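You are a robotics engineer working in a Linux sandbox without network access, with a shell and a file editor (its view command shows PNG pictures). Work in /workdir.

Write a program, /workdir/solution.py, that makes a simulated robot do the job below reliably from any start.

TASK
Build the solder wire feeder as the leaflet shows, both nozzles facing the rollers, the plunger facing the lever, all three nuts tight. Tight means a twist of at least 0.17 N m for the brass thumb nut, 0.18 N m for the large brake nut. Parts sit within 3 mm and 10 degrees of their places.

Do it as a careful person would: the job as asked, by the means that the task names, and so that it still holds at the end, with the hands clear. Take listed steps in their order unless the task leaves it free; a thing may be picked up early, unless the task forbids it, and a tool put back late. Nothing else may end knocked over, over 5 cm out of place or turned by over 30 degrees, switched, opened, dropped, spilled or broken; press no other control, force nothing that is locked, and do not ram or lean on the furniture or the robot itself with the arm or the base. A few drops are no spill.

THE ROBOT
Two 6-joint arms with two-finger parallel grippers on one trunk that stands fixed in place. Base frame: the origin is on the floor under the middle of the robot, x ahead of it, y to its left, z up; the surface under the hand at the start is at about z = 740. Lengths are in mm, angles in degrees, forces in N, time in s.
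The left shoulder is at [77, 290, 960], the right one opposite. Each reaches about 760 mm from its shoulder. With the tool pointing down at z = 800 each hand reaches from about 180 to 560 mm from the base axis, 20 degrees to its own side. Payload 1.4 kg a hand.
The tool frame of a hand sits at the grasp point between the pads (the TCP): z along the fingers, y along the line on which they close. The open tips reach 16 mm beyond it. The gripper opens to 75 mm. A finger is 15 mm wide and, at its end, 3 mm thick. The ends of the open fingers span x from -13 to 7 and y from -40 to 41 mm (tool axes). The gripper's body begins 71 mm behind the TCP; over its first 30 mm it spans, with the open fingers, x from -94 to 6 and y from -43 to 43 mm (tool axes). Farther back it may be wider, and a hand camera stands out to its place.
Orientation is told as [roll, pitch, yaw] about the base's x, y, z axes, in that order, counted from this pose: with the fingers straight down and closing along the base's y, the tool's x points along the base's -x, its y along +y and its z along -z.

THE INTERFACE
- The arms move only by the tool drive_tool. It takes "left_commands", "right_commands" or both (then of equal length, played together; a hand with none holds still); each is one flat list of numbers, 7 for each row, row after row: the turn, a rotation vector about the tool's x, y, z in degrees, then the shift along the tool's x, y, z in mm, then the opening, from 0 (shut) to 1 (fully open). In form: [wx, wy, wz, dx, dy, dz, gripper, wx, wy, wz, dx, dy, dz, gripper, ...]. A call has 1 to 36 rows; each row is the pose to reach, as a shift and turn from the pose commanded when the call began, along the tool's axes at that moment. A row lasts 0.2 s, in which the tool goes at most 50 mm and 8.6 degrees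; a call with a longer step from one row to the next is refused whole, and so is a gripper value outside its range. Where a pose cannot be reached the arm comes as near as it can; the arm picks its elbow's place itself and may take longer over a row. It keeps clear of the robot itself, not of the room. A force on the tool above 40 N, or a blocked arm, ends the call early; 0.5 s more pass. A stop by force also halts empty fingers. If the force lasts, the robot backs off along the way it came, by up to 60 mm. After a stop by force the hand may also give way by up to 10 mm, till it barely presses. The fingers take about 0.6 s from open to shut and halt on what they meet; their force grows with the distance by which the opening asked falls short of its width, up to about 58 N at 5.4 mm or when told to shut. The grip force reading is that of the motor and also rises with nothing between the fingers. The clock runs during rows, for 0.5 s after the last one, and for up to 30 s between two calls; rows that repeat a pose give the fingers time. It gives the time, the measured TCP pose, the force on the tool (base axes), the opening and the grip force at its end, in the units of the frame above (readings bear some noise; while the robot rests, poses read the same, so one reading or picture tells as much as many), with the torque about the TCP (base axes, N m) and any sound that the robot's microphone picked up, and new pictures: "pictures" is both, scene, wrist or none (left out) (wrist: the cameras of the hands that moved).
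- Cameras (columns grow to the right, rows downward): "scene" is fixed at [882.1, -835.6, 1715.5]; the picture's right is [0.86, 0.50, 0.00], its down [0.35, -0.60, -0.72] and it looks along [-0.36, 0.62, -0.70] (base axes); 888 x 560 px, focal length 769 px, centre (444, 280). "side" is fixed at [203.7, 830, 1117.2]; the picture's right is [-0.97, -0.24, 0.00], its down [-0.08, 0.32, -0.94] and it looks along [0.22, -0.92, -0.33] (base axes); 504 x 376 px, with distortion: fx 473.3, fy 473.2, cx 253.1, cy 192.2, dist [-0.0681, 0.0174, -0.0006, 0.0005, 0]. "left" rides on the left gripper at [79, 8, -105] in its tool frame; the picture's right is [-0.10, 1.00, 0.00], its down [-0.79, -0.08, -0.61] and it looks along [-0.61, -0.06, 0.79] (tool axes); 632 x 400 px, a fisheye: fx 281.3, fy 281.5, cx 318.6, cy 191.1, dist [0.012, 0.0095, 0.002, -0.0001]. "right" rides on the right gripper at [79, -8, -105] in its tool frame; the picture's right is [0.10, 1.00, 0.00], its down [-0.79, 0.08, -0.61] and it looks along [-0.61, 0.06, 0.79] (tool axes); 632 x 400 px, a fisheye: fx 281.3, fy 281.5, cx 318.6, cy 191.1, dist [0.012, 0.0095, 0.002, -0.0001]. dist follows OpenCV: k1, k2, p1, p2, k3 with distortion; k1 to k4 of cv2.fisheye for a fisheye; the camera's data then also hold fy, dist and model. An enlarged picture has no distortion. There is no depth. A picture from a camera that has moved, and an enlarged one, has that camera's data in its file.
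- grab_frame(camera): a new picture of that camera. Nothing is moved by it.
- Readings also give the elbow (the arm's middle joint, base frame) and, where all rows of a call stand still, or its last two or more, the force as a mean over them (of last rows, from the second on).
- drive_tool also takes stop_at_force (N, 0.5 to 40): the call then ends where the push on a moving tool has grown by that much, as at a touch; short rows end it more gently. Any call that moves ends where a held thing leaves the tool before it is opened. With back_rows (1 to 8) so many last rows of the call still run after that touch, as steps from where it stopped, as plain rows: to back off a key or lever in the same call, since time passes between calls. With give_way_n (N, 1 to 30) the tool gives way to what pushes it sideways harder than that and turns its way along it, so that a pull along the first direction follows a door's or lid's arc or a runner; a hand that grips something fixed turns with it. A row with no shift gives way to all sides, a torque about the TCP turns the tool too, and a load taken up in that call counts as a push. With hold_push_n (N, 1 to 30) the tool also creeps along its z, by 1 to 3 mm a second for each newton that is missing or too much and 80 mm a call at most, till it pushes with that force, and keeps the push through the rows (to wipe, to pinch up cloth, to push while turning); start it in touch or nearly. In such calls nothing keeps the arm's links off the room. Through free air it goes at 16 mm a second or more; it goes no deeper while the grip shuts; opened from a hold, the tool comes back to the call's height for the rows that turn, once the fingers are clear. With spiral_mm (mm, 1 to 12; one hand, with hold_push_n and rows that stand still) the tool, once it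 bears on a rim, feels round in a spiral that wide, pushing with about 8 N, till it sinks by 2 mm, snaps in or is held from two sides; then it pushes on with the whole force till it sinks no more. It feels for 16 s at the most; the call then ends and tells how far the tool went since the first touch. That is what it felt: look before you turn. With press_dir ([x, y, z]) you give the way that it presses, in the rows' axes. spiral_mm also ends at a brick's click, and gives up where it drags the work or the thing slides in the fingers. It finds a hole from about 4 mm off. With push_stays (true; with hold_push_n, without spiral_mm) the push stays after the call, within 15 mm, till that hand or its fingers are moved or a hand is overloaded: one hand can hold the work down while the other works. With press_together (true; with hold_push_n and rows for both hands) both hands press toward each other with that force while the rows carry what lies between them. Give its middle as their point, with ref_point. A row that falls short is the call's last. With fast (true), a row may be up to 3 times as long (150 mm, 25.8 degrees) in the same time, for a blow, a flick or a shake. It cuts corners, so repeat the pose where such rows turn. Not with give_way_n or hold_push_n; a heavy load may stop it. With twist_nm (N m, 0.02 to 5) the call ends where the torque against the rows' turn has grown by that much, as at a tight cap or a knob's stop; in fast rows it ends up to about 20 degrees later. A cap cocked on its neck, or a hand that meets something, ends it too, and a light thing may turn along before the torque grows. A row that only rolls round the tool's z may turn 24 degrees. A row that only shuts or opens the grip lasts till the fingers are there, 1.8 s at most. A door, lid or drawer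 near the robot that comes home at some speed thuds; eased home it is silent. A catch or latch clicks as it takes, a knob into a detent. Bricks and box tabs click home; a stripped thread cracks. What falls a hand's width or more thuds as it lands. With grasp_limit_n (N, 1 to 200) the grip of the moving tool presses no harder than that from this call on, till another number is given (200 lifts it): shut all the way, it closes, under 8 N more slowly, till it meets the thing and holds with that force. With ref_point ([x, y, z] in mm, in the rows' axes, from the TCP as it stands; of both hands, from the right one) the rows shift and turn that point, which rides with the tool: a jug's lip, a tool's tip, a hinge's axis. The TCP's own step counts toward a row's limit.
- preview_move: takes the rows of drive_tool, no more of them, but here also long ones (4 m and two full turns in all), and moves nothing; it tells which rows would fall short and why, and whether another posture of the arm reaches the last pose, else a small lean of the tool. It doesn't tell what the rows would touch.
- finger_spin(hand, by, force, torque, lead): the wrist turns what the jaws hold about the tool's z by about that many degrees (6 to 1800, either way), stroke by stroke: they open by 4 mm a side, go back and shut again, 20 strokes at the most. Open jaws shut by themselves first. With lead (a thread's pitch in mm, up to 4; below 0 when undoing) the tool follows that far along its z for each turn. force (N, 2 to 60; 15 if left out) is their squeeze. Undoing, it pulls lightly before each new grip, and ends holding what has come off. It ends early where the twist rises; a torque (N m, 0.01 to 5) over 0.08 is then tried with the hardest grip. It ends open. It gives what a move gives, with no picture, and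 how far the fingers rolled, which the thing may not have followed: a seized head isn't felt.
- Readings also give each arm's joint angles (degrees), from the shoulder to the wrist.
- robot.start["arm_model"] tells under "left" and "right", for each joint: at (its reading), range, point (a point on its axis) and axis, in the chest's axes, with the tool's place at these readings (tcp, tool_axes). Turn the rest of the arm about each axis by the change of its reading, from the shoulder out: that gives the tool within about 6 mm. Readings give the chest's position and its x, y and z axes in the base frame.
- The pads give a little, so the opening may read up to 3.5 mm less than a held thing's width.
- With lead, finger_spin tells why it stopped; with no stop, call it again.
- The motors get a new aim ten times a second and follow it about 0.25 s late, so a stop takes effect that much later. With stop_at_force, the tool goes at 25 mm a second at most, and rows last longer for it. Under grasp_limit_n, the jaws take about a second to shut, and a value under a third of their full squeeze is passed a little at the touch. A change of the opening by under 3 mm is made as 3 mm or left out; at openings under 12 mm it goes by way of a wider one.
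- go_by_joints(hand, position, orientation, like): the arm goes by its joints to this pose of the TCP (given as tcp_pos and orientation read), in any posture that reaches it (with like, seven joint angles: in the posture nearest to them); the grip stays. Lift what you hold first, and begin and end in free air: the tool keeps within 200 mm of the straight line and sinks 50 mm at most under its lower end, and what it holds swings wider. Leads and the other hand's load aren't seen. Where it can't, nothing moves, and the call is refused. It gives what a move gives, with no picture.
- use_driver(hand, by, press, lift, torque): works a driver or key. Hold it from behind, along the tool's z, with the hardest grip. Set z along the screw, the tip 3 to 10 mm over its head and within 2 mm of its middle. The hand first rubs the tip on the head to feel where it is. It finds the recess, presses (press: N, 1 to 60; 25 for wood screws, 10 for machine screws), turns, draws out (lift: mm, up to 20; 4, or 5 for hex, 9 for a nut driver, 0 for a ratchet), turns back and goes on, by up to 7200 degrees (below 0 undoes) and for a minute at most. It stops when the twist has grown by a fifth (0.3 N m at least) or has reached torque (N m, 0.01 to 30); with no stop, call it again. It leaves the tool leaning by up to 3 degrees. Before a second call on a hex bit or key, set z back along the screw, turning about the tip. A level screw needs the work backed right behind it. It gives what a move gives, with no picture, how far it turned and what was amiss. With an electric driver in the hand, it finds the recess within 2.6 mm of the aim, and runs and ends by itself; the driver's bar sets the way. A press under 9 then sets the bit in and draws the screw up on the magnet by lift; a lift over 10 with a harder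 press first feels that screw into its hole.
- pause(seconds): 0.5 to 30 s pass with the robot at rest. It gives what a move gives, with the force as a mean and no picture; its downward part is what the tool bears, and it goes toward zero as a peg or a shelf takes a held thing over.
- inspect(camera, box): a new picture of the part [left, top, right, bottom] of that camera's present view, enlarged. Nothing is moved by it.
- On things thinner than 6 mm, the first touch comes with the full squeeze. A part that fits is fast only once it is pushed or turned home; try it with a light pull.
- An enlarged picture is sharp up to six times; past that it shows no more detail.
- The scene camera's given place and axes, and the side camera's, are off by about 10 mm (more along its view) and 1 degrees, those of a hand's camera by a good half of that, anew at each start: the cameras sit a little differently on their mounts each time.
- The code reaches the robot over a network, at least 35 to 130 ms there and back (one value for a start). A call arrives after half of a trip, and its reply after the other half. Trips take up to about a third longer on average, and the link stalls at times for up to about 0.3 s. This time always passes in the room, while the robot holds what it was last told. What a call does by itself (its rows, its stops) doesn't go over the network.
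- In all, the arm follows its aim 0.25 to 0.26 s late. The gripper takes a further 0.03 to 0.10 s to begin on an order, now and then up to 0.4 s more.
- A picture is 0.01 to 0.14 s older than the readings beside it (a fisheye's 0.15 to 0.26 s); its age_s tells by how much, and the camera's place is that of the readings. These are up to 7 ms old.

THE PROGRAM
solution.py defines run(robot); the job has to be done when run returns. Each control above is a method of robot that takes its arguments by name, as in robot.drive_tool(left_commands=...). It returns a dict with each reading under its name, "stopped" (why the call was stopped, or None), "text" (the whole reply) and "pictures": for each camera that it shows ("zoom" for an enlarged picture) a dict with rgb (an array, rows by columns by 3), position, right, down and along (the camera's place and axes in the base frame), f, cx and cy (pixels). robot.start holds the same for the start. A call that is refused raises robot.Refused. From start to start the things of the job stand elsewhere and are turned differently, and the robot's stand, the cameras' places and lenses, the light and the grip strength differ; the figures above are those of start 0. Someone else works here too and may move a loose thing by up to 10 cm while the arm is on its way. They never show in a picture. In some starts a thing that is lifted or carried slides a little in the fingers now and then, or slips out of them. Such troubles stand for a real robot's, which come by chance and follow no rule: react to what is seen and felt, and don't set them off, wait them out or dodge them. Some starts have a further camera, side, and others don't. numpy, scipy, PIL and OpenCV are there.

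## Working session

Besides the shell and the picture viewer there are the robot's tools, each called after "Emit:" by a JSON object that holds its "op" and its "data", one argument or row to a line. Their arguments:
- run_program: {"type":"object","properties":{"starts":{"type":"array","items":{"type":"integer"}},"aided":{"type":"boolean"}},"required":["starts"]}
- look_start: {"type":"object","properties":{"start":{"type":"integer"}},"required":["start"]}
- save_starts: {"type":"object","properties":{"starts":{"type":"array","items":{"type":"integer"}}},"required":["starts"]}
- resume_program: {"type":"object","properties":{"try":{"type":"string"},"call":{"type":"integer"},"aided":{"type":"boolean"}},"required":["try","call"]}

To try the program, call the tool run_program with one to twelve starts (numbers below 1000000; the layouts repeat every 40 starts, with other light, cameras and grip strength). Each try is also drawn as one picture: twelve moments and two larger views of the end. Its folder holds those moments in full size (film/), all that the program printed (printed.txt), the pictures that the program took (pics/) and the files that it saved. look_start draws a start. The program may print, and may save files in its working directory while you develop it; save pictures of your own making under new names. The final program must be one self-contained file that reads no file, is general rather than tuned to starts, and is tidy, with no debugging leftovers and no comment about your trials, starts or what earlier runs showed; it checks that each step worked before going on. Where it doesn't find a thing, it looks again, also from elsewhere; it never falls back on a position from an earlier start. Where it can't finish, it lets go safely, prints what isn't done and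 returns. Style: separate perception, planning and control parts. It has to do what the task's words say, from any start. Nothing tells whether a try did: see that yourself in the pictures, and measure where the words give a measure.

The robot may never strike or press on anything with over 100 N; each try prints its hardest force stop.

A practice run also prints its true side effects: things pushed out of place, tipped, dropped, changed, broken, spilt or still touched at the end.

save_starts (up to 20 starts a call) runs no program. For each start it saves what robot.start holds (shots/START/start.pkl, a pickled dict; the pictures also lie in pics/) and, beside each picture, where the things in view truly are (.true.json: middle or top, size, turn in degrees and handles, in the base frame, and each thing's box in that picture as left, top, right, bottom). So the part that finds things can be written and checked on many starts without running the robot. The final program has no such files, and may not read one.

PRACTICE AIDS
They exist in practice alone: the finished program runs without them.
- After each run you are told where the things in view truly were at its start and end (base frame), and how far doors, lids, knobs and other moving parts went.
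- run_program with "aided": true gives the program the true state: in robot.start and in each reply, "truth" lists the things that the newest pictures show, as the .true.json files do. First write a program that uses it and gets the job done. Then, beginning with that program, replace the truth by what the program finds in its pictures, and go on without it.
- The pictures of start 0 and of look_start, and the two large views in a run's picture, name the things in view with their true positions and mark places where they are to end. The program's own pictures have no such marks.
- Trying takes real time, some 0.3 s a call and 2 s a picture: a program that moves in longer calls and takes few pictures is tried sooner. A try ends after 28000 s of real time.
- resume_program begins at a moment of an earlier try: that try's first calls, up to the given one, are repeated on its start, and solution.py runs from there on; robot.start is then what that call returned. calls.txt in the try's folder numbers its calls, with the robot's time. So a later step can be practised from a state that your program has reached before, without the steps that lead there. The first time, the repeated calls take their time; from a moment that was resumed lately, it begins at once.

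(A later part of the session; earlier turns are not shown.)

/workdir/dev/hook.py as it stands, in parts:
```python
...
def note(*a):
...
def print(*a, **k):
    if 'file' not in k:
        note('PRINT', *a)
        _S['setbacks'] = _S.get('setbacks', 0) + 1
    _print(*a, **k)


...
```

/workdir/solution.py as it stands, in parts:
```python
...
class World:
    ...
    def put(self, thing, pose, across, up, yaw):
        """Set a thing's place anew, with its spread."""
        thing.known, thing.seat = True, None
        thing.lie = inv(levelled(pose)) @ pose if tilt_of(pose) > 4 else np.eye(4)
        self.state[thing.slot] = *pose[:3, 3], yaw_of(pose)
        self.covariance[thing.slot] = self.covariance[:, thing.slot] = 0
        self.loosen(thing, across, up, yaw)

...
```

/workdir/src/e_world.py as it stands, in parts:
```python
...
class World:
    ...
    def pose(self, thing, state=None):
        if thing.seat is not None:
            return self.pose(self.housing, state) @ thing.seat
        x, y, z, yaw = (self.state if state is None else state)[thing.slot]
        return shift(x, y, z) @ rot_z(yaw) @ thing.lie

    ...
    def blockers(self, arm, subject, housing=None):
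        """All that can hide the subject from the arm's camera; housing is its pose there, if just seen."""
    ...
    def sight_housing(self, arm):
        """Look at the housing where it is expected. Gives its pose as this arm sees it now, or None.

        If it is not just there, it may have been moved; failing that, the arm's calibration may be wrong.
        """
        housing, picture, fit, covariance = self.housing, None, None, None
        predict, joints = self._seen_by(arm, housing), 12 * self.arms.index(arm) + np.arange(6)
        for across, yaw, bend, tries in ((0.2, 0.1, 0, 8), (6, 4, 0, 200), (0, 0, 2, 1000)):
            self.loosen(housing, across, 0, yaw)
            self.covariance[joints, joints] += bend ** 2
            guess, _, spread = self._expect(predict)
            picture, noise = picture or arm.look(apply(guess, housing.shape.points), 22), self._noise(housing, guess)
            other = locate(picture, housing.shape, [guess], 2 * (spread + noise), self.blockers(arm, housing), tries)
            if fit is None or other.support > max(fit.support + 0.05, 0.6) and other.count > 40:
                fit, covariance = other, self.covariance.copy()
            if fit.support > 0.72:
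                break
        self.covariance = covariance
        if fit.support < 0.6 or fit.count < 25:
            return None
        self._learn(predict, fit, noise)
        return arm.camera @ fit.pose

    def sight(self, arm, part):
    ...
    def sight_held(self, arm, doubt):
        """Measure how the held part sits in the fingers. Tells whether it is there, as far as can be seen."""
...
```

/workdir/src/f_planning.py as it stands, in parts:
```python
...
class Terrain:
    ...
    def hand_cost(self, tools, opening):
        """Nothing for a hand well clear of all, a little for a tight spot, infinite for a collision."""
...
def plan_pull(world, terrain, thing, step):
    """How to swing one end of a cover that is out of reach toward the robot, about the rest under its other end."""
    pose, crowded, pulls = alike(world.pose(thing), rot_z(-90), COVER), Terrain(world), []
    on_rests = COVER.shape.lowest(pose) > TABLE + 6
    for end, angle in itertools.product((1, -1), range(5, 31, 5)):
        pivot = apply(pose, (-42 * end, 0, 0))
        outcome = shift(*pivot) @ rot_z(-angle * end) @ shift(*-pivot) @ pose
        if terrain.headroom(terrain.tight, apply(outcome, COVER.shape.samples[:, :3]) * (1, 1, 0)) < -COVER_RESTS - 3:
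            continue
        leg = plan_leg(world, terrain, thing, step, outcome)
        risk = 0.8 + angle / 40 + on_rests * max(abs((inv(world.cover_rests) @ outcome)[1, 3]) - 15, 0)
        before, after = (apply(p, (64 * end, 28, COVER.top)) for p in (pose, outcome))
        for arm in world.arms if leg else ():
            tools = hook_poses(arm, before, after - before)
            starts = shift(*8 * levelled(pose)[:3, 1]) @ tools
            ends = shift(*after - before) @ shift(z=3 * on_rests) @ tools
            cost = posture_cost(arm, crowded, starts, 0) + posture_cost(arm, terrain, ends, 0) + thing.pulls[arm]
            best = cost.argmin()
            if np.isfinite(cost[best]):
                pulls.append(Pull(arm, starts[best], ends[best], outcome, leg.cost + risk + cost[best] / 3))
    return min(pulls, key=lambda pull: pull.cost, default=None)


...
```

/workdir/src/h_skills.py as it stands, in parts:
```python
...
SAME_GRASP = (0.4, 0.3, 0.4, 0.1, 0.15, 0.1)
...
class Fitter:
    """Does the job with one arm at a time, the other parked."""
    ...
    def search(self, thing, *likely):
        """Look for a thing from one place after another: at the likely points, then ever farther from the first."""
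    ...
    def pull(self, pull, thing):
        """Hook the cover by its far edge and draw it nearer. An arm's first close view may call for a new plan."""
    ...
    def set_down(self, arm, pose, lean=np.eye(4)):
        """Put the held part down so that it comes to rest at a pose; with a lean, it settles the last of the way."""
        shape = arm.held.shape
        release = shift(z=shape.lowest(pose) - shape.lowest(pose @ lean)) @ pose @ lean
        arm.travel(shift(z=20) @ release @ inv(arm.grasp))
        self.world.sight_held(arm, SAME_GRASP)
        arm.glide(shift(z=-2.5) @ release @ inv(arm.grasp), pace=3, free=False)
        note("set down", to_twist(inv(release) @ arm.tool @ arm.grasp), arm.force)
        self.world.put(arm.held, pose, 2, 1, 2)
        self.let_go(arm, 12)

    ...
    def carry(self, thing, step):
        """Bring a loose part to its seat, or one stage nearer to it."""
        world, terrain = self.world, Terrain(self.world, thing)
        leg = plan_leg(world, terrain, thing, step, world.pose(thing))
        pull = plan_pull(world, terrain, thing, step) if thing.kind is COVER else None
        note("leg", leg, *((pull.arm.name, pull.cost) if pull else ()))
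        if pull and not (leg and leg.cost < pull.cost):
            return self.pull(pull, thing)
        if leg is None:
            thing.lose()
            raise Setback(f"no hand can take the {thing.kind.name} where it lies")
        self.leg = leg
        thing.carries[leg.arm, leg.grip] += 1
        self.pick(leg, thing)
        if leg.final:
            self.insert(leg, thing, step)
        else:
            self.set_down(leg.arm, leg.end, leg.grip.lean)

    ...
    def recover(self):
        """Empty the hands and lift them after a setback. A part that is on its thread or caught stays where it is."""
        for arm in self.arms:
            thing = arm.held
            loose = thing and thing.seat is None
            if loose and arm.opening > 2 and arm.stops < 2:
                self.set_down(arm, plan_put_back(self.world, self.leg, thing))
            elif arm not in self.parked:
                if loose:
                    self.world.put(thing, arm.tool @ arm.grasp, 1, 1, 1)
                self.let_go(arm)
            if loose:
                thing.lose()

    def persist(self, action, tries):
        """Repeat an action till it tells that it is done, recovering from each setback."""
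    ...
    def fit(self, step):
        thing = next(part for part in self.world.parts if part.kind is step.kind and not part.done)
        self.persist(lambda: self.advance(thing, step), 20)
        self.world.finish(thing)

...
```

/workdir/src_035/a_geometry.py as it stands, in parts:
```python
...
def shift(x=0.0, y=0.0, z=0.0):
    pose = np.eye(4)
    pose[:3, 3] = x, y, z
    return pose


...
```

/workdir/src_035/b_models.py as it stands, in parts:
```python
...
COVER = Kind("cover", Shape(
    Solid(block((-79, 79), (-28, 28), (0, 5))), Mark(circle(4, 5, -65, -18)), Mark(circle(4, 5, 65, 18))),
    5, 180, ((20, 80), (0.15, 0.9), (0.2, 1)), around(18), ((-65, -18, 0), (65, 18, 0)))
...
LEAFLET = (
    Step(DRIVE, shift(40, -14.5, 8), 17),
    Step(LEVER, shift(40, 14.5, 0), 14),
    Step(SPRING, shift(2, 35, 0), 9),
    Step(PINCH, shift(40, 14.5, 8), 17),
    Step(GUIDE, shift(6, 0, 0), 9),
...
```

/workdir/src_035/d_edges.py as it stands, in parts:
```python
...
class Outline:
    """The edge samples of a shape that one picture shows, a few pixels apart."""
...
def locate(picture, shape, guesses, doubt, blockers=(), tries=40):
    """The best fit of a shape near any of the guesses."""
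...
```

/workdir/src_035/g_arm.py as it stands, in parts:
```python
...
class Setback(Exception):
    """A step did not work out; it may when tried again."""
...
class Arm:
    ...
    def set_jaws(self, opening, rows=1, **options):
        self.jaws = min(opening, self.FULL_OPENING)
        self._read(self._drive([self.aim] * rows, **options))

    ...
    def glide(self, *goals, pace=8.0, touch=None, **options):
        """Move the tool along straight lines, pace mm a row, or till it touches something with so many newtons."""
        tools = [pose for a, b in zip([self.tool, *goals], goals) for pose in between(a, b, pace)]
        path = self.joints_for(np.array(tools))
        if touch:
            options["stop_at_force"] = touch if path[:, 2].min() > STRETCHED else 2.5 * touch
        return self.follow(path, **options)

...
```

```bash
cd /workdir; cp -r src src_038; python3 - <<'EOF'
def sub(p,a,b):
    s=open(p).read(); assert s.count(a)==1,a
    open(p,'w').write(s.replace(a,b))
E,F,H='src/e_world.py','src/f_planning.py','src/h_skills.py'
sub(E,'''the arm's calibration may be wrong.
''','''the arm's calibration may be wrong.
        Where a held part hides nearly all of it, the latest sight has to do.
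''')
sub(E,'''        for across, yaw, bend, tries in ((0.2, 0.1, 0, 8)''','''        blockers = self.blockers(arm, housing)
        for across, yaw, bend, tries in ((0.2, 0.1, 0, 8)''')
sub(E,'''            other = locate(picture, housing.shape, [guess], 2 * (spread + noise), self.blockers(arm, housing), tries)
''','''            if arm.held and len(Outline(picture, housing.shape, guess, blockers)) < 60:
                return self.pose(housing)
            other = locate(picture, housing.shape, [guess], 2 * (spread + noise), blockers, tries)
''')
sub(F,'''            best = cost.argmin()
''','''            for share in (0.25, 0.5, 0.75):
                cost[np.isinf(terrain.hand_cost(starts + share * (ends - starts), 0))] = np.inf
            best = cost.argmin()
''')
sub(H,'''        """Bring a loose part to its seat, or one stage nearer to it."""''','''        """Bring a loose part to its seat, or one stage nearer to it. Two carries are safer than a pull and one."""''')
sub(H,'''leg.cost < pull.cost):''','''leg.cost < pull.cost + 1.5 * (not leg.final)):''')
sub(H,'''        self.world.sight_held(arm, SAME_GRASP)
        arm.glide(shift(z=-2.5)''','''        if arm.opening < 2:
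            raise Setback(f"the {arm.held.kind.name} has slipped")
        self.world.sight_held(arm, SAME_GRASP)
        arm.glide(shift(z=-2.5)''')
sub(H,'''            if loose and arm.opening > 2 and arm.stops < 2:
''','''            if loose:
                arm.set_jaws(0, 6)      # jaws that have just lost a part take a moment to shut
            if loose and arm.opening > 2 and arm.stops < 2:
''')
EOF
grep -n "class Outline" -A32 src/d_edges.py | cut -c1-130; grep -n "^def locate" -A22 src/d_edges.py | cut -c1-130
```

```text
71:class Outline:
72-    """The edge samples of a shape that one picture shows, a few pixels apart."""
73-
74-    STEP = 0.5
75-
76-    def __init__(self, picture, shape, pose, blockers=(), spacing=4.0, most=900):
77-        self.picture = picture
78-        eye = inv(pose)[:3, 3]
79-        index = shape.facing(eye)
80-        pixels = picture.project(apply(pose, shape.samples[index, :3]))
81-        ahead = picture.project(apply(pose, shape.samples[index, :3] + shape.samples[index, 3:6])) - pixels
82-        length = norm(ahead, axis=1) * picture.shows(pixels)
83-        keep = np.flatnonzero(np.diff(np.cumsum(length) // max(spacing, length.sum() / most), prepend=0) > 0)
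84-        keep = keep[~shape.hides(eye, shape.samples[index[keep], :3], -0.06)]
85-        keep = keep[in_sight(apply(pose, shape.samples[index[keep], :3]), blockers)]
86-        self.index = index[keep]
87-        self.points = shape.samples[self.index, :3]
88-        self.weight = shape.samples[self.index, 13]
89-        self.pixels = pixels[keep]
90-        self.along = ahead[keep] / length[keep, None]
91-        self.normal = self.along[:, ::-1] * (1, -1)
92-        self.play = self._play(shape, self.slopes(pose))
93-
94-    def _play(self, shape, slopes):
95-        """Pixels that each sample moves when a part shifts or turns on its pins by its usual play."""
96-        moves = [0.45 * np.c_[slopes[:, :2], slopes[:, 5] + slopes[:, :2] @ np.radians((y, -x))]
97-                 * (shape.part[self.index, None] == part) for part, (x, y, _) in enumerate(shape.seats)]
98-        return np.hstack([slopes[:, :0]] + moves)
99-
100-    def __len__(self):
101-        return len(self.index)
102-
103-    def contrast(self, reach):
201:def locate(picture, shape, guesses, doubt, blockers=(), tries=40):
202-    """The best fit of a shape near any of the guesses."""
203-    found = [(score, pose, guess) for guess in guesses
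204-             for score, pose in zip(*snap(picture, shape, guess, doubt, blockers, tries))]
205-    found.sort(key=lambda item: -item[0])
206-    fits, starts = [], []
207-    for score, pose, guess in found:
208-        if len(fits) == 3 or score < found[0][0] - 0.15:
209-            break
210-        if all(norm(pose[:3, 3] - p[:3, 3]) > 1 or norm(pose[:3, :3] - p[:3, :3]) > 0.3 for p in starts):
211-            starts.append(pose)
212-            fits.append(fit_edges(picture, shape, guess, doubt, blockers, pose))
213-    return max(fits, key=lambda fit: fit.evidence)
214-
215-
216-def right_way_round(picture, kind, fit, blockers, margin):
217-    """A block's fit, turned round if its nozzle or plunger shows on the other side by a margin of edge points."""
218-    if kind not in (SPRING, GUIDE):
219-        return fit
220-    ahead, back = (fit_edges(picture, kind.shape, pose, spread_of(0.4, 0.4, 1, 1), blockers, pose)
221-                   for pose in fit.pose @ rot_z(np.array([0, 180])))
222-    note("    faces back", back.evidence - ahead.evidence)
223-    return back if back.evidence > ahead.evidence + margin else fit
```

```bash
cd /workdir; python3 - <<'EOF'
def sub(p,a,b):
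    s=open(p).read(); assert s.count(a)==1,a
    open(p,'w').write(s.replace(a,b))
E='src/e_world.py'
sub(E,'''            if arm.held and len(Outline(picture, housing.shape, guess, blockers)) < 60:
                return self.pose(housing)
''','')
sub(E,'''        if fit.support < 0.6 or fit.count < 25:
            return None
''','''        if fit.support < 0.6 or fit.count < 25:
            hidden = arm.held and len(Outline(picture, housing.shape, guess, blockers)) < 70
            note("HIDDEN", bool(hidden))
            return self.pose(housing) if hidden else None
''')
EOF
cat > dev/x7.py <<'EOF'
def experiment(robot):
    global plan_leg
    route = int(round(robot.start['left_tcp_pos'][0] * 10 + np.sum(robot.start['pictures']['left']['rgb'][::37, ::41]))) % 2
    note('ROUTE', 'pull' if route else 'stage')
    if route:
        old = plan_leg
        def plan_leg(world, terrain, thing, step, pose):
            leg = old(world, terrain, thing, step, pose)
            if leg and thing.kind is COVER and not leg.final:
                leg.cost += 1.5
            return leg
    f = Fitter(robot)
    try:
        f.persist(f.survey, 3)
        for step in LEAFLET[:9]:
            f.fit(step)
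    except Failure as e:
        print(e)
    f.persist(f.withdraw, 4)
EOF
sed -i "s/'stops so far'/'stops so far'/" dev/hook.py; grep -n "TEXT" -B4 dev/hook.py | cut -c1-220; dev/build.sh dev/x7.py
```

```text
33-            if 't' in r:
34-                _S['last'] = r
35-            extra = [l for l in r.get('text', '').split('\n') if l and not l.startswith(('t:', 'left_', 'right_', 'chest', 'left joints', 'right joints'))]
36-            if extra and n not in ('inspect', 'grab_frame'):
37:                note('  TEXT', n, ' | '.join(extra)[:400])
built 2212 lines
```

Emit:
{"op": "run_program", "data": {
  "starts": [481,521,561,601,641,681,721,761,462,452]
}}

```text
start 481: the program ran to its end; ended at 564 s after 345 calls; force stops 1, the hardest at 40 N; side effects: none; picture: runs/039_start481/film.png
truly, at the start (base frame, mm): feeder housing middle [343.0, 85.0, 787.0], turned 169.0 degrees; drive roller middle [410.0, -190.0, 751.0], turned -60.0 degrees; pinch lever middle [528.0, -162.0, 756.0], turned -60.0 degrees; pinch roller middle [440.0, -242.0, 751.0], turned -60.0 degrees; spring block middle [584.0, -263.0, 754.0], turned -60.0 degrees; wire guide middle [468.0, -163.0, 755.0], turned 30.0 degrees; wire guide middle [502.0, -223.0, 755.0], turned 30.0 degrees; spacer sleeve middle [470.0, -294.0, 757.0], turned -60.0 degrees; spacer sleeve middle [493.0, -333.0, 757.0], turned -60.0 degrees; amber roller cover middle [595.0, 35.0, 754.0], turned -113.0 degrees; brake disc middle [499.0, 365.0, 748.0], turned -96.0 degrees; small solder spool middle [605.0, 423.0, 760.0], turned -96.0 degrees; pressure collar middle [491.0, 295.0, 749.0], turned -96.0 degrees; brass thumb nut middle [597.0, 340.0, 751.0], turned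 84.0 degrees; brass thumb nut middle [590.0, 280.0, 751.0], turned 84.0 degrees; large brake nut middle [506.0, 435.0, 751.0], turned 84.0 degrees
truly, at the end (base frame, mm): feeder housing middle [343.0, 85.0, 787.0], turned 169.0 degrees; drive roller middle [306.0, 107.0, 789.0], turned -11.0 degrees; pinch lever middle [301.0, 78.0, 786.0], turned -11.0 degrees; pinch roller middle [301.0, 78.0, 789.0], turned 1.0 degrees; spring block middle [335.0, 54.0, 784.0], turned 170.0 degrees; wire guide middle [275.0, 98.0, 785.0], turned -11.0 degrees; wire guide middle [332.0, 86.0, 785.0], turned 169.0 degrees; spacer sleeve middle [370.0, 98.0, 787.0], turned 0.0 degrees; spacer sleeve middle [236.0, 87.0, 787.0], turned 13.0 degrees; amber roller cover middle [303.0, 92.0, 803.0], turned -11.0 degrees; brake disc middle [499.0, 365.0, 748.0], turned -96.0 degrees; small solder spool middle [605.0, 423.0, 760.0], turned -96.0 degrees; pressure collar middle [491.0, 295.0, 749.0], turned -96.0 degrees; brass thumb nut middle [597.0, 340.0, 751.0], turned 84.0 degrees; brass thumb nut middle [590.0, 280.0, 751.0], turned 84.0 degrees; large brake nut middle [506.0, 435.0, 751.0], turned 84.0 degrees
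Setback: the cover does not lie as expected.

start 521: the program ran to its end; ended at 668 s after 360 calls; force stops 0; side effects: none; picture: runs/039_start521/film.png
truly, at the start (base frame, mm): feeder housing middle [343.0, 85.0, 787.0], turned 169.0 degrees; drive roller middle [410.0, -190.0, 751.0], turned -60.0 degrees; pinch lever middle [528.0, -162.0, 756.0], turned -60.0 degrees; pinch roller middle [440.0, -242.0, 751.0], turned -60.0 degrees; spring block middle [584.0, -263.0, 754.0], turned -60.0 degrees; wire guide middle [467.0, -163.0, 755.0], turned 30.0 degrees; wire guide middle [502.0, -224.0, 755.0], turned 30.0 degrees; spacer sleeve middle [470.0, -294.0, 757.0], turned -60.0 degrees; spacer sleeve middle [493.0, -333.0, 757.0], turned -60.0 degrees; amber roller cover middle [595.0, 34.0, 754.0], turned -113.0 degrees; brake disc middle [499.0, 365.0, 748.0], turned -96.0 degrees; small solder spool middle [605.0, 422.0, 760.0], turned -96.0 degrees; pressure collar middle [492.0, 295.0, 749.0], turned -96.0 degrees; brass thumb nut middle [597.0, 340.0, 751.0], turned 84.0 degrees; brass thumb nut middle [591.0, 280.0, 751.0], turned 84.0 degrees; large brake nut middle [506.0, 435.0, 751.0], turned 84.0 degrees
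truly, at the end (base frame, mm): feeder housing middle [343.0, 85.0, 787.0], turned 169.0 degrees; drive roller middle [306.0, 106.0, 789.0], turned -11.0 degrees; pinch lever middle [301.0, 78.0, 786.0], turned -11.0 degrees; pinch roller middle [300.0, 77.0, 789.0], turned -1.0 degrees; spring block middle [335.0, 53.0, 784.0], turned 169.0 degrees; wire guide middle [333.0, 87.0, 785.0], turned 169.0 degrees; wire guide middle [275.0, 98.0, 785.0], turned -11.0 degrees; spacer sleeve middle [370.0, 98.0, 787.0], turned 0.0 degrees; spacer sleeve middle [236.0, 87.0, 787.0], turned 10.0 degrees; amber roller cover middle [303.0, 93.0, 803.0], turned -11.0 degrees; brake disc middle [499.0, 365.0, 748.0], turned -96.0 degrees; small solder spool middle [605.0, 422.0, 760.0], turned -96.0 degrees; pressure collar middle [492.0, 295.0, 749.0], turned -96.0 degrees; brass thumb nut middle [597.0, 340.0, 751.0], turned 84.0 degrees; brass thumb nut middle [591.0, 280.0, 751.0], turned 84.0 degrees; large brake nut middle [506.0, 435.0, 751.0], turned 84.0 degrees
Setback: the cover does not lie as expected.

start 561: the program ran to its end; ended at 547 s after 344 calls; force stops 0; side effects: none; picture: runs/039_start561/film.png
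truly, at the start (base frame, mm): feeder housing middle [343.0, 85.0, 787.0], turned 169.0 degrees; drive roller middle [410.0, -190.0, 751.0], turned -60.0 degrees; pinch lever middle [528.0, -162.0, 756.0], turned -60.0 degrees; pinch roller middle [440.0, -242.0, 751.0], turned -60.0 degrees; spring block middle [584.0, -263.0, 754.0], turned -60.0 degrees; wire guide middle [468.0, -163.0, 755.0], turned 30.0 degrees; wire guide middle [502.0, -223.0, 755.0], turned 30.0 degrees; spacer sleeve middle [470.0, -294.0, 757.0], turned -60.0 degrees; spacer sleeve middle [493.0, -333.0, 757.0], turned -60.0 degrees; amber roller cover middle [595.0, 35.0, 754.0], turned -113.0 degrees; brake disc middle [499.0, 365.0, 748.0], turned -96.0 degrees; small solder spool middle [605.0, 423.0, 760.0], turned -96.0 degrees; pressure collar middle [491.0, 295.0, 749.0], turned -96.0 degrees; brass thumb nut middle [597.0, 340.0, 751.0], turned 84.0 degrees; brass thumb nut middle [590.0, 280.0, 751.0], turned 84.0 degrees; large brake nut middle [506.0, 435.0, 751.0], turned 84.0 degrees
truly, at the end (base frame, mm): feeder housing middle [343.0, 85.0, 787.0], turned 169.0 degrees; drive roller middle [307.0, 106.0, 789.0], turned -11.0 degrees; pinch lever middle [301.0, 78.0, 786.0], turned -11.0 degrees; pinch roller middle [302.0, 78.0, 789.0], turned 3.0 degrees; spring block middle [334.0, 53.0, 784.0], turned 169.0 degrees; wire guide middle [333.0, 87.0, 785.0], turned 169.0 degrees; wire guide middle [276.0, 97.0, 785.0], turned -11.0 degrees; spacer sleeve middle [236.0, 87.0, 787.0], turned 0.0 degrees; spacer sleeve middle [370.0, 98.0, 787.0], turned -1.0 degrees; amber roller cover middle [302.0, 93.0, 803.0], turned -11.0 degrees; brake disc middle [499.0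, 365.0, 748.0], turned -96.0 degrees; small solder spool middle [605.0, 423.0, 760.0], turned -96.0 degrees; pressure collar middle [491.0, 295.0, 749.0], turned -96.0 degrees; brass thumb nut middle [597.0, 340.0, 751.0], turned 84.0 degrees; brass thumb nut middle [590.0, 280.0, 751.0], turned 84.0 degrees; large brake nut middle [506.0, 435.0, 751.0], turned 84.0 degrees
Setback: the spring block is not where it was.

start 601: the program ran to its end; ended at 684 s after 425 calls; force stops 0; side effects: none; picture: runs/039_start601/film.png
truly, at the start (base frame, mm): feeder housing middle [343.0, 85.0, 787.0], turned 169.0 degrees; drive roller middle [410.0, -190.0, 751.0], turned -60.0 degrees; pinch lever middle [528.0, -162.0, 756.0], turned -60.0 degrees; pinch roller middle [440.0, -242.0, 751.0], turned -60.0 degrees; spring block middle [584.0, -263.0, 754.0], turned -60.0 degrees; wire guide middle [467.0, -163.0, 755.0], turned 30.0 degrees; wire guide middle [502.0, -224.0, 755.0], turned 30.0 degrees; spacer sleeve middle [470.0, -294.0, 757.0], turned -60.0 degrees; spacer sleeve middle [493.0, -333.0, 757.0], turned -60.0 degrees; amber roller cover middle [595.0, 34.0, 754.0], turned -113.0 degrees; brake disc middle [499.0, 365.0, 748.0], turned -96.0 degrees; small solder spool middle [605.0, 422.0, 760.0], turned -96.0 degrees; pressure collar middle [492.0, 295.0, 749.0], turned -96.0 degrees; brass thumb nut middle [597.0, 340.0, 751.0], turned 84.0 degrees; brass thumb nut middle [591.0, 280.0, 751.0], turned 84.0 degrees; large brake nut middle [506.0, 435.0, 751.0], turned 84.0 degrees
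truly, at the end (base frame, mm): feeder housing middle [343.0, 85.0, 787.0], turned 169.0 degrees; drive roller middle [306.0, 106.0, 789.0], turned -11.0 degrees; pinch lever middle [301.0, 78.0, 786.0], turned -11.0 degrees; pinch roller middle [301.0, 77.0, 789.0], turned -4.0 degrees; spring block middle [335.0, 54.0, 784.0], turned 169.0 degrees; wire guide middle [332.0, 87.0, 785.0], turned 169.0 degrees; wire guide middle [276.0, 97.0, 785.0], turned -11.0 degrees; spacer sleeve middle [235.0, 86.0, 787.0], turned -2.0 degrees; spacer sleeve middle [370.0, 97.0, 787.0], turned -1.0 degrees; amber roller cover middle [304.0, 93.0, 803.0], turned -11.0 degrees; brake disc middle [499.0, 365.0, 748.0], turned -96.0 degrees; small solder spool middle [605.0, 422.0, 760.0], turned -96.0 degrees; pressure collar middle [492.0, 295.0, 749.0], turned -96.0 degrees; brass thumb nut middle [597.0, 340.0, 751.0], turned 84.0 degrees; brass thumb nut middle [591.0, 280.0, 751.0], turned 84.0 degrees; large brake nut middle [506.0, 435.0, 751.0], turned 84.0 degrees
Setback: the drive roller does not lie as expected.

start 641: the program ran to its end; ended at 654 s after 349 calls; force stops 0; side effects: none; picture: runs/039_start641/film.png
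truly, at the start (base frame, mm): feeder housing middle [343.0, 85.0, 787.0], turned 169.0 degrees; drive roller middle [410.0, -190.0, 751.0], turned -60.0 degrees; pinch lever middle [528.0, -162.0, 756.0], turned -60.0 degrees; pinch roller middle [440.0, -242.0, 751.0], turned -60.0 degrees; spring block middle [584.0, -263.0, 754.0], turned -60.0 degrees; wire guide middle [467.0, -163.0, 755.0], turned 30.0 degrees; wire guide middle [502.0, -224.0, 755.0], turned 30.0 degrees; spacer sleeve middle [470.0, -294.0, 757.0], turned -60.0 degrees; spacer sleeve middle [493.0, -333.0, 757.0], turned -60.0 degrees; amber roller cover middle [595.0, 34.0, 754.0], turned -113.0 degrees; brake disc middle [499.0, 365.0, 748.0], turned -96.0 degrees; small solder spool middle [605.0, 422.0, 760.0], turned -96.0 degrees; pressure collar middle [492.0, 295.0, 749.0], turned -96.0 degrees; brass thumb nut middle [597.0, 340.0, 751.0], turned 84.0 degrees; brass thumb nut middle [591.0, 280.0, 751.0], turned 84.0 degrees; large brake nut middle [506.0, 435.0, 751.0], turned 84.0 degrees
truly, at the end (base frame, mm): feeder housing middle [343.0, 85.0, 787.0], turned 169.0 degrees; drive roller middle [306.0, 106.0, 789.0], turned -11.0 degrees; pinch lever middle [301.0, 78.0, 786.0], turned -11.0 degrees; pinch roller middle [300.0, 78.0, 789.0], turned 4.0 degrees; spring block middle [335.0, 53.0, 784.0], turned 169.0 degrees; wire guide middle [332.0, 87.0, 785.0], turned 170.0 degrees; wire guide middle [275.0, 98.0, 785.0], turned -11.0 degrees; spacer sleeve middle [370.0, 98.0, 787.0], turned -10.0 degrees; spacer sleeve middle [236.0, 87.0, 787.0], turned 8.0 degrees; amber roller cover middle [302.0, 92.0, 803.0], turned 169.0 degrees; brake disc middle [499.0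, 365.0, 748.0], turned -96.0 degrees; small solder spool middle [605.0, 422.0, 760.0], turned -96.0 degrees; pressure collar middle [492.0, 295.0, 749.0], turned -96.0 degrees; brass thumb nut middle [597.0, 340.0, 751.0], turned 84.0 degrees; brass thumb nut middle [591.0, 280.0, 751.0], turned 84.0 degrees; large brake nut middle [506.0, 435.0, 751.0], turned 84.0 degrees
Setback: the cover does not lie as expected.

start 681: the program ran to its end; ended at 576 s after 329 calls; force stops 0; side effects: none; picture: runs/039_start681/film.png
truly, at the start (base frame, mm): feeder housing middle [343.0, 85.0, 787.0], turned 169.0 degrees; drive roller middle [410.0, -190.0, 751.0], turned -60.0 degrees; pinch lever middle [528.0, -162.0, 756.0], turned -60.0 degrees; pinch roller middle [440.0, -242.0, 751.0], turned -60.0 degrees; spring block middle [584.0, -263.0, 754.0], turned -60.0 degrees; wire guide middle [467.0, -163.0, 755.0], turned 30.0 degrees; wire guide middle [502.0, -224.0, 755.0], turned 30.0 degrees; spacer sleeve middle [470.0, -294.0, 757.0], turned -60.0 degrees; spacer sleeve middle [493.0, -333.0, 757.0], turned -60.0 degrees; amber roller cover middle [595.0, 34.0, 754.0], turned -113.0 degrees; brake disc middle [499.0, 365.0, 748.0], turned -96.0 degrees; small solder spool middle [605.0, 422.0, 760.0], turned -96.0 degrees; pressure collar middle [492.0, 295.0, 749.0], turned -96.0 degrees; brass thumb nut middle [597.0, 340.0, 751.0], turned 84.0 degrees; brass thumb nut middle [591.0, 280.0, 751.0], turned 84.0 degrees; large brake nut middle [506.0, 435.0, 751.0], turned 84.0 degrees
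truly, at the end (base frame, mm): feeder housing middle [343.0, 85.0, 787.0], turned 169.0 degrees; drive roller middle [307.0, 107.0, 789.0], turned -11.0 degrees; pinch lever middle [301.0, 78.0, 786.0], turned -10.0 degrees; pinch roller middle [300.0, 78.0, 789.0], turned -2.0 degrees; spring block middle [335.0, 53.0, 784.0], turned 169.0 degrees; wire guide middle [332.0, 86.0, 785.0], turned 169.0 degrees; wire guide middle [275.0, 98.0, 785.0], turned -11.0 degrees; spacer sleeve middle [236.0, 87.0, 787.0], turned 2.0 degrees; spacer sleeve middle [370.0, 98.0, 787.0], turned 0.0 degrees; amber roller cover middle [302.0, 93.0, 803.0], turned 169.0 degrees; brake disc middle [499.0, 365.0, 748.0], turned -96.0 degrees; small solder spool middle [605.0, 422.0, 760.0], turned -96.0 degrees; pressure collar middle [492.0, 295.0, 749.0], turned -96.0 degrees; brass thumb nut middle [597.0, 340.0, 751.0], turned 84.0 degrees; brass thumb nut middle [591.0, 280.0, 751.0], turned 84.0 degrees; large brake nut middle [506.0, 435.0, 751.0], turned 84.0 degrees

start 721: the program ran to its end; ended at 541 s after 337 calls; force stops 1, the hardest at 49 N; side effects: none; picture: runs/039_start721/film.png
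truly, at the start (base frame, mm): feeder housing middle [343.0, 85.0, 787.0], turned 169.0 degrees; drive roller middle [410.0, -190.0, 751.0], turned -60.0 degrees; pinch lever middle [528.0, -162.0, 756.0], turned -60.0 degrees; pinch roller middle [440.0, -242.0, 751.0], turned -60.0 degrees; spring block middle [584.0, -263.0, 754.0], turned -60.0 degrees; wire guide middle [468.0, -163.0, 755.0], turned 30.0 degrees; wire guide middle [502.0, -223.0, 755.0], turned 30.0 degrees; spacer sleeve middle [470.0, -294.0, 757.0], turned -60.0 degrees; spacer sleeve middle [493.0, -333.0, 757.0], turned -60.0 degrees; amber roller cover middle [595.0, 35.0, 754.0], turned -113.0 degrees; brake disc middle [499.0, 365.0, 748.0], turned -96.0 degrees; small solder spool middle [605.0, 423.0, 760.0], turned -96.0 degrees; pressure collar middle [491.0, 295.0, 749.0], turned -96.0 degrees; brass thumb nut middle [597.0, 340.0, 751.0], turned 84.0 degrees; brass thumb nut middle [590.0, 280.0, 751.0], turned 84.0 degrees; large brake nut middle [506.0, 435.0, 751.0], turned 84.0 degrees
truly, at the end (base frame, mm): feeder housing middle [343.0, 85.0, 787.0], turned 169.0 degrees; drive roller middle [307.0, 107.0, 789.0], turned -11.0 degrees; pinch lever middle [300.0, 78.0, 786.0], turned -11.0 degrees; pinch roller middle [300.0, 77.0, 789.0], turned 1.0 degrees; spring block middle [335.0, 54.0, 784.0], turned 169.0 degrees; wire guide middle [333.0, 87.0, 785.0], turned 169.0 degrees; wire guide middle [275.0, 98.0, 785.0], turned -11.0 degrees; spacer sleeve middle [235.0, 87.0, 787.0], turned 9.0 degrees; spacer sleeve middle [370.0, 98.0, 787.0], turned 1.0 degrees; amber roller cover middle [302.0, 93.0, 803.0], turned -11.0 degrees; brake disc middle [499.0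, 365.0, 748.0], turned -96.0 degrees; small solder spool middle [605.0, 423.0, 760.0], turned -96.0 degrees; pressure collar middle [491.0, 295.0, 749.0], turned -96.0 degrees; brass thumb nut middle [597.0, 340.0, 751.0], turned 84.0 degrees; brass thumb nut middle [590.0, 280.0, 751.0], turned 84.0 degrees; large brake nut middle [506.0, 435.0, 751.0], turned 84.0 degrees

start 761: the program ran to its end; ended at 553 s after 339 calls; force stops 0; side effects: none; picture: runs/039_start761/film.png
truly, at the start (base frame, mm): feeder housing middle [343.0, 85.0, 787.0], turned 169.0 degrees; drive roller middle [410.0, -190.0, 751.0], turned -60.0 degrees; pinch lever middle [528.0, -162.0, 756.0], turned -60.0 degrees; pinch roller middle [440.0, -242.0, 751.0], turned -60.0 degrees; spring block middle [584.0, -263.0, 754.0], turned -60.0 degrees; wire guide middle [468.0, -163.0, 755.0], turned 30.0 degrees; wire guide middle [502.0, -223.0, 755.0], turned 30.0 degrees; spacer sleeve middle [470.0, -294.0, 757.0], turned -60.0 degrees; spacer sleeve middle [493.0, -333.0, 757.0], turned -60.0 degrees; amber roller cover middle [595.0, 35.0, 754.0], turned -113.0 degrees; brake disc middle [499.0, 365.0, 748.0], turned -96.0 degrees; small solder spool middle [605.0, 423.0, 760.0], turned -96.0 degrees; pressure collar middle [491.0, 295.0, 749.0], turned -96.0 degrees; brass thumb nut middle [597.0, 340.0, 751.0], turned 84.0 degrees; brass thumb nut middle [590.0, 280.0, 751.0], turned 84.0 degrees; large brake nut middle [506.0, 435.0, 751.0], turned 84.0 degrees
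truly, at the end (base frame, mm): feeder housing middle [343.0, 85.0, 787.0], turned 169.0 degrees; drive roller middle [306.0, 107.0, 789.0], turned -11.0 degrees; pinch lever middle [301.0, 79.0, 786.0], turned -11.0 degrees; pinch roller middle [301.0, 79.0, 789.0], turned 9.0 degrees; spring block middle [335.0, 53.0, 784.0], turned 169.0 degrees; wire guide middle [332.0, 87.0, 785.0], turned 169.0 degrees; wire guide middle [275.0, 98.0, 785.0], turned -11.0 degrees; spacer sleeve middle [370.0, 98.0, 787.0], turned -1.0 degrees; spacer sleeve middle [235.0, 86.0, 787.0], turned 11.0 degrees; amber roller cover middle [302.0, 93.0, 803.0], turned -11.0 degrees; brake disc middle [499.0, 365.0, 748.0], turned -96.0 degrees; small solder spool middle [605.0, 423.0, 760.0], turned -96.0 degrees; pressure collar middle [491.0, 295.0, 749.0], turned -96.0 degrees; brass thumb nut middle [597.0, 340.0, 751.0], turned 84.0 degrees; brass thumb nut middle [590.0, 280.0, 751.0], turned 84.0 degrees; large brake nut middle [506.0, 435.0, 751.0], turned 84.0 degrees
Setback: the spring block is not where it was.

start 462: the program ran to its end; ended at 567 s after 338 calls; force stops 0; side effects: none; picture: runs/039_start462/film.png
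truly, at the start (base frame, mm): feeder housing middle [433.0, 69.0, 787.0], turned -172.0 degrees; drive roller middle [384.0, -182.0, 751.0], turned -77.0 degrees; pinch lever middle [505.0, -190.0, 756.0], turned -77.0 degrees; pinch roller middle [397.0, -241.0, 751.0], turned -77.0 degrees; spring block middle [528.0, -303.0, 754.0], turned -77.0 degrees; wire guide middle [446.0, -173.0, 755.0], turned 13.0 degrees; wire guide middle [462.0, -241.0, 755.0], turned 13.0 degrees; spacer sleeve middle [411.0, -299.0, 757.0], turned -77.0 degrees; spacer sleeve middle [421.0, -343.0, 757.0], turned -77.0 degrees; amber roller cover middle [656.0, -76.0, 754.0], turned -73.0 degrees; brake disc middle [477.0, 354.0, 748.0], turned -68.0 degrees; small solder spool middle [544.0, 454.0, 760.0], turned -68.0 degrees; pressure collar middle [503.0, 289.0, 749.0], turned -68.0 degrees; brass thumb nut middle [575.0, 377.0, 751.0], turned 112.0 degrees; brass thumb nut middle [597.0, 321.0, 751.0], turned 112.0 degrees; large brake nut middle [451.0, 419.0, 751.0], turned 112.0 degrees
truly, at the end (base frame, mm): feeder housing middle [433.0, 69.0, 787.0], turned -172.0 degrees; drive roller middle [391.0, 78.0, 789.0], turned -83.0 degrees; pinch lever middle [396.0, 49.0, 786.0], turned 7.0 degrees; pinch roller middle [396.0, 49.0, 789.0], turned 1.0 degrees; spring block middle [435.0, 36.0, 784.0], turned -172.0 degrees; wire guide middle [422.0, 67.0, 785.0], turned -172.0 degrees; wire guide middle [364.0, 60.0, 785.0], turned 8.0 degrees; spacer sleeve middle [455.0, 90.0, 787.0], turned -28.0 degrees; spacer sleeve middle [331.0, 37.0, 787.0], turned -20.0 degrees; amber roller cover middle [393.0, 64.0, 803.0], turned -173.0 degrees; brake disc middle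 [477.0, 354.0, 748.0], turned -68.0 degrees; small solder spool middle [544.0, 454.0, 760.0], turned -68.0 degrees; pressure collar middle [503.0, 289.0, 749.0], turned -68.0 degrees; brass thumb nut middle [575.0, 377.0, 751.0], turned 112.0 degrees; brass thumb nut middle [597.0, 321.0, 751.0], turned 112.0 degrees; large brake nut middle [451.0, 419.0, 751.0], turned 112.0 degrees

start 452: the program ran to its end; ended at 527 s after 334 calls; force stops 0; side effects: none; picture: runs/039_start452/film.png
truly, at the start (base frame, mm): feeder housing middle [373.0, -50.0, 787.0], turned 177.0 degrees; drive roller middle [371.0, -246.0, 751.0], turned -109.0 degrees; pinch lever middle [470.0, -317.0, 756.0], turned -109.0 degrees; pinch roller middle [352.0, -303.0, 751.0], turned -109.0 degrees; spring block middle [430.0, -425.0, 754.0], turned -109.0 degrees; wire guide middle [429.0, -271.0, 755.0], turned -19.0 degrees; wire guide middle [407.0, -337.0, 755.0], turned -19.0 degrees; spacer sleeve middle [333.0, -359.0, 757.0], turned -109.0 degrees; spacer sleeve middle [318.0, -402.0, 757.0], turned -109.0 degrees; amber roller cover middle [556.0, 74.0, 754.0], turned -84.0 degrees; brake disc middle [316.0, 212.0, 748.0], turned -88.0 degrees; small solder spool middle [414.0, 283.0, 760.0], turned -88.0 degrees; pressure collar middle [317.0, 142.0, 749.0], turned -88.0 degrees; brass thumb nut middle [416.0, 200.0, 751.0], turned 92.0 degrees; brass thumb nut middle [418.0, 140.0, 751.0], turned 92.0 degrees; large brake nut middle [314.0, 282.0, 751.0], turned 92.0 degrees
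truly, at the end (base frame, mm): feeder housing middle [373.0, -50.0, 787.0], turned 177.0 degrees; drive roller middle [334.0, -34.0, 789.0], turned -93.0 degrees; pinch lever middle [332.0, -63.0, 786.0], turned -3.0 degrees; pinch roller middle [332.0, -63.0, 789.0], turned -28.0 degrees; spring block middle [369.0, -83.0, 784.0], turned 177.0 degrees; wire guide middle [303.0, -46.0, 785.0], turned -3.0 degrees; wire guide middle [362.0, -50.0, 785.0], turned 177.0 degrees; spacer sleeve middle [266.0, -63.0, 787.0], turned -42.0 degrees; spacer sleeve middle [398.0, -33.0, 787.0], turned -40.0 degrees; amber roller cover middle [331.0, -48.0, 803.0], turned -3.0 degrees; brake disc middle [316.0, 212.0, 748.0], turned -88.0 degrees; small solder spool middle [414.0, 283.0, 760.0], turned -88.0 degrees; pressure collar middle [317.0, 142.0, 749.0], turned -88.0 degrees; brass thumb nut middle [416.0, 200.0, 751.0], turned 92.0 degrees; brass thumb nut middle [418.0, 140.0, 751.0], turned 92.0 degrees; large brake nut middle [314.0, 282.0, 751.0], turned 92.0 degrees
```

```bash
cd /workdir; python3 - <<'EOF'
import glob,re
for d in sorted(glob.glob('runs/039_start*')):
    t=open(d+'/log.txt').read()
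    m=re.search(r'step 8 cover(.*?)(step 9|\Z)',t,re.S)
    out=[]
    for l in m[1].split('\n'):
        if ' leg None' in l: out.append('None/'+l.split()[-1])
        elif ' leg ' in l:
            k=re.search(r'leg (\w)\w+ w56 tilt(\d+) tip\[ *(-?\d+).*final=(\w)\w+ cost([\d.]+).*q\[ *-?\d+\. +-?\d+\. +(\d+).*\](.*)',l)
            out.append(f"{k[1]}t{k[2]}x{k[3]}{'' if k[4]=='T' else 'STAGE'} {k[5]}")
        elif 'pulled' in l: out.append('PULL')
        elif 'set down' in l: out.append('DOWN')
        elif 'HIDDEN' in l: out.append('HID'+l.split()[-1][0])
        elif 'Setback' in l: out.append('SB')
        elif 'INSERTED' in l: out.append('in'+l.split()[-1])
    print(d[-3:],re.search(r'ROUTE (\w+)',t)[1],' | '.join(out))
EOF
F='s/ +/ /g; s/ [0-9]+r\]/]/'; for s in 481 721; do echo == $s; grep -v "N$" runs/039_start$s/log.txt | grep -v "fit#" | grep -m1 -B3 -A2 "stops so far" | sed -E "$F" | cut -c1-165; done
```

```text
452 stage lt20x0 2.41 | in1
462 stage None/9.18 | PULL | None/5.59 | PULL | rt31x-68 3.90 | in1
481 pull rt38x-20STAGE 7.56 | SB | rt38x0STAGE 7.39 | DOWN | lt10x0 2.56 | in1
521 pull rt38x-20STAGE 7.56 | SB | rt38x0STAGE 7.40 | rt38x-20STAGE 7.52 | PULL | rt20x-68STAGE 7.29 | DOWN | lt10x0 2.58 | in1
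561 stage rt38x-20STAGE 6.05 | DOWN | lt10x0 2.56 | in1
601 stage rt38x-20STAGE 6.08 | DOWN | lt10x0 2.56 | in9
641 pull rt38x-20STAGE 7.56 | SB | rt38x0STAGE 7.41 | rt38x-20STAGE 7.53 | PULL | rt20x-68 5.79 | HIDT | HIDT | HIDT | in2
681 pull rt38x-20STAGE 7.58 | PULL | lt15x-68 5.49 | lt12x0 5.10 | in1
721 stage rt38x-20STAGE 6.05 | DOWN | lt10x0 2.56 | in2
761 stage rt38x-20STAGE 6.07 | DOWN | lt10x0 2.56 | in1
== 481
[307 494s] closed [0.72 0.49 0.29 0.1 0.05 0.17] 54.80 [-3.3 -1.7 0.3]
[309 496s] grasp [ 0.42 -0.16 0.88 0. 0.5 -0.07]
[312 506s] set down [ 1.51 0.25 -1.21 0.28 -0.17 -0.48] [-5. -7.5 18.9]
[313 506s] TEXT drive_tool stops so far: 1, the hardest at 40 N | stopped in row 1 (right hand): the force on the tool passed its limit at 40 N (the readings are fro
[314 509s] leg left w56 tilt10 tip[0. 0. 2.] final=True cost2.56 to[289. 88. 802.] q[ 62. 44. 96. 31. 85. -25.]->[ 41. 19. 120. 32. 95. 32.] left 3.49
[321 533s] reached [ 0. 1.05 -0.13 -0.38 -0.1 -0.13]
== 721
[290 460s] closed [ 0.4 -0.66 -0.72 0.16 0.1 0.11] 54.70 [ 6.2 1.6 -0.2]
[292 462s] grasp [-0.76 -0.11 1.14 0.1 0.63 -0.15]
[295 472s] set down [ 1.08 1.51 -1.03 0.74 -0.32 -0.17] [ -7. -12. 25.5]
[296 473s] TEXT drive_tool stops so far: 1, the hardest at 49 N | stopped in row 1 (right hand): the force on the tool passed its limit at 49 N (the readings are fro
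[297 475s] leg left w56 tilt10 tip[0. 0. 2.] final=True cost2.56 to[289. 88. 802.] q[ 62. 44. 96. 31. 85. -24.]->[ 41. 19. 120. 32. 95. 32.] right 3.48
[304 500s] reached [-1.99 2.49 0.11 -0.26 -0.55 -0.17]
```

```bash
cd /workdir; F='s/ +/ /g; s/ [0-9]+s [0-9]+r\]/]/'; awk '/step 8/{f=1} f' runs/039_start601/log.txt | awk '/set down/{f=1} f' | grep -v "fit#" | sed -E "$F" | cut -c1-125 | head -64; grep -h "set down" runs/039*/log.txt | sed -E "$F" | sed 's/.*\] \[/[/' | tr '\n' ' '
```

```text
[359] set down [ 1.53 1.54 -1.76 0.36 -0.33 0.21] [-1. -3.5 9. ]
[361] leg left w56 tilt10 tip[0. 0. 2.] final=True cost2.56 to[289. 89. 801.] q[ 62. 44. 96. 31. 85. -25.]->[ 41. 19. 120. 31
[368] reached [-0.74 0.47 0.56 -0.06 -0.12 -0.22]
[369] seen [-0.8 0.16 0.48 -0.05 -0.13 -0.24]
[370] closed [-0.8 0.16 0.48 -0.05 -0.13 -0.24] 55.00 [ 0.1 -0.6 6. ]
[372] grasp [ 1.1 0.08 -0.25 -0.25 -0.6 0.25]
[375] seat [-6.12 -1.35 33.83 0.35 0. -1.64] slide [-0.88 0.19 0.43 0.19 -0.65 -0.27]
[378] seat [ 1.89 -1.45 14.18 -0.08 0.06 0.75] slide [-1.16 0.22 0.5 0.17 -0.62 -0.28]
[380] plunge [-1.9 1.22 -1. 0.16 0.31 0.12] [-0.5 1.2 22.1]
[383] seat [-0.27 0.18 15.84 -0.04 -0.14 0.19] slide [-1.09 0.24 0.48 0.15 -0.7 -0.28]
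[384] plunge [-1.24 0.73 -1.49 0.14 0.2 0.13] [-0.1 0.7 23.7]
[387] seat [ 1.09 -0.59 15.88 -0.08 -0.15 0.12] slide [-1.08 0.26 0.47 0.13 -0.71 -0.28]
[388] plunge [-0.11 -0.46 -1.25 -0.08 0.15 0.04] [ 0. 1.1 24.2]
[391] seat [ 0.6 -0. 16.27 -0.03 -0.08 0.1 ] slide [-1.08 0.26 0.47 0.11 -0.7 -0.28]
[392] plunge [-1.57 0.4 -1.11 0.04 0.04 -0.07] [ 0.2 1.2 23.3]
[395] seat [-1.37 -0.61 15.85 0.06 0.25 -0.19] slide [-1.15 0.26 0.45 0.1 -0.48 -0.26]
[396] plunge [-1.88 0.72 -1.16 0.25 0.55 -0.06] [-0.6 -1.2 21.9]
[399] seat [ 0.45 0.37 15.53 0.04 -0.11 0.01] slide [-1.06 0.27 0.46 0.08 -0.7 -0.24]
[400] plunge [-1.33 1.3 -1.4 0.27 0.31 0.01] [ 0.3 1.1 20.5]
[403] seat [-0.71 -0.37 15.8 0.06 -0.02 -0.2 ] slide [-1.03 0.27 0.43 0.06 -0.73 -0.23]
[404] plunge [-0.35 1.81 -1.38 0.12 0.38 0.27] [-0.8 0.9 22.2]
[407] seat [-3.99 1.51 14.89 -0.05 0.13 0.22] slide [-1. 0.27 0.42 0.04 -0.81 -0.22]
[410] plunge [-0.52 -0.18 -1.29 0. 0.31 -0.02] [ 0. -0.4 21.4]
[413] seat [ 0.64 -0.64 16.97 -0.1 0.06 0.09] slide [-0.71 0.24 0.33 0.03 -0.83 -0.21]
[414] plunge [-0.42 0.2 -5.33 0.01 0.03 -0.09] [-0.1 0.3 1.5]
[416] seat [ 0.98 0.53 7.64 0.09 0.05 -0.07] slide [-0.69 0.24 0.32 0. -0.83 -0.2 ]
[416] CONTACT cover 1.12 -5.33
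[417] down [-0.84 0.46 0.2 0.1 0.18 -0.08] [ 1.3 -0.3 9.8]
[419] seat [ 0.33 0.98 0.72 -0.41 0.17 -0.15] slide [-0.69 0.24 0.31 -0.02 -0.79 -0.2 ]
[419] BOTTOM cover 1.04 1.04
[419] INSERTED cover 9
[424] seated [-0.47 -0.93 0.97 -0.11 -0.28 -0.17] eye [ 85.66 -4.92 134.04]
[425] END
[-3.1 -2. 9.1] [ 0.3 -0.6 8.1] [-5. -7.5 18.9] [-6.3 -4.1 28.8] [-1.6 -1.9 6.4] [-1. -3.5 9. ] [ -7. -12. 25.5] [-0.8 -2.2 7.9] 
```

```bash
cd /workdir; python3 - <<'EOF'
def sub(p,a,b):
    s=open(p).read(); assert s.count(a)==1,a
    open(p,'w').write(s.replace(a,b))
sub('src/h_skills.py','''        self.world.put(arm.held, pose, 2, 1, 2)
''','''        if arm.force[2] > 12:
            arm.glide(arm.tool, free=False)     # stop pressing before the jaws open
        self.world.put(arm.held, pose, 2, 1, 2)
''')
EOF
grep -n "^def between" -A8 src/a_geometry.py; dev/build.sh final; echo "long lines: $(awk 'length>120' solution.py | wc -l)"; grep -nE "note\(|pickle|open\(|truth|/workdir|runs/" solution.py; grep -nE "^(import|from) " solution.py | tr '\n' ';'; echo; sed -n 1,9p solution.py; grep -n "print(" solution.py; rm -rf src_040; cp -r src src_040; cp solution.py dev/solution_040.py
```

```text
91:def between(start, goal, pace, turn_pace=None):
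92-    """Poses along a straight line, at most so many mm and degrees apart."""
93-    turn, way = to_twist(inv(start) @ goal)[3:], goal[:3, 3] - start[:3, 3]
94-    count = int(max(norm(way) / pace, norm(turn) / (turn_pace or min(pace / 2, 6)))) + 1
95-    shares = np.arange(1, count + 1) / count
96-    return [shift(*way * share) @ start @ from_twist(np.r_[0, 0, 0, turn * share]) for share in shares]
97-
98-
99-def nearest_on(line, pose):
built 2030 lines
long lines: 0
8:import copy;9:import itertools;10:from collections import Counter;11:from dataclasses import dataclass;12:from functools import cache, cached_property;14:import cv2;15:import numpy as np;16:from scipy.spatial import ConvexHull;17:from scipy.spatial.transform import Rotation;
"""Builds the solder wire feeder in the leaflet's order and tightens its three nuts.

Perception fits edge models of the parts to enlarged pictures of the hand cameras, and learns from the same pictures
how the arms' readings err. Planning picks an arm, a grip and, if need be, a resting place for each part. Control
carries the part, lines it up with its pins by sight, pushes or screws it home, and looks whether it sits right.
"""

import copy
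import itertools
2002:                print(f"Setback: {setback}.")
2027:        print(f"Stopped: {failure}.")
2029:    print(f"Not fitted: {', '.join(left)}." if left else "The feeder is built and its three nuts are tight.")
```

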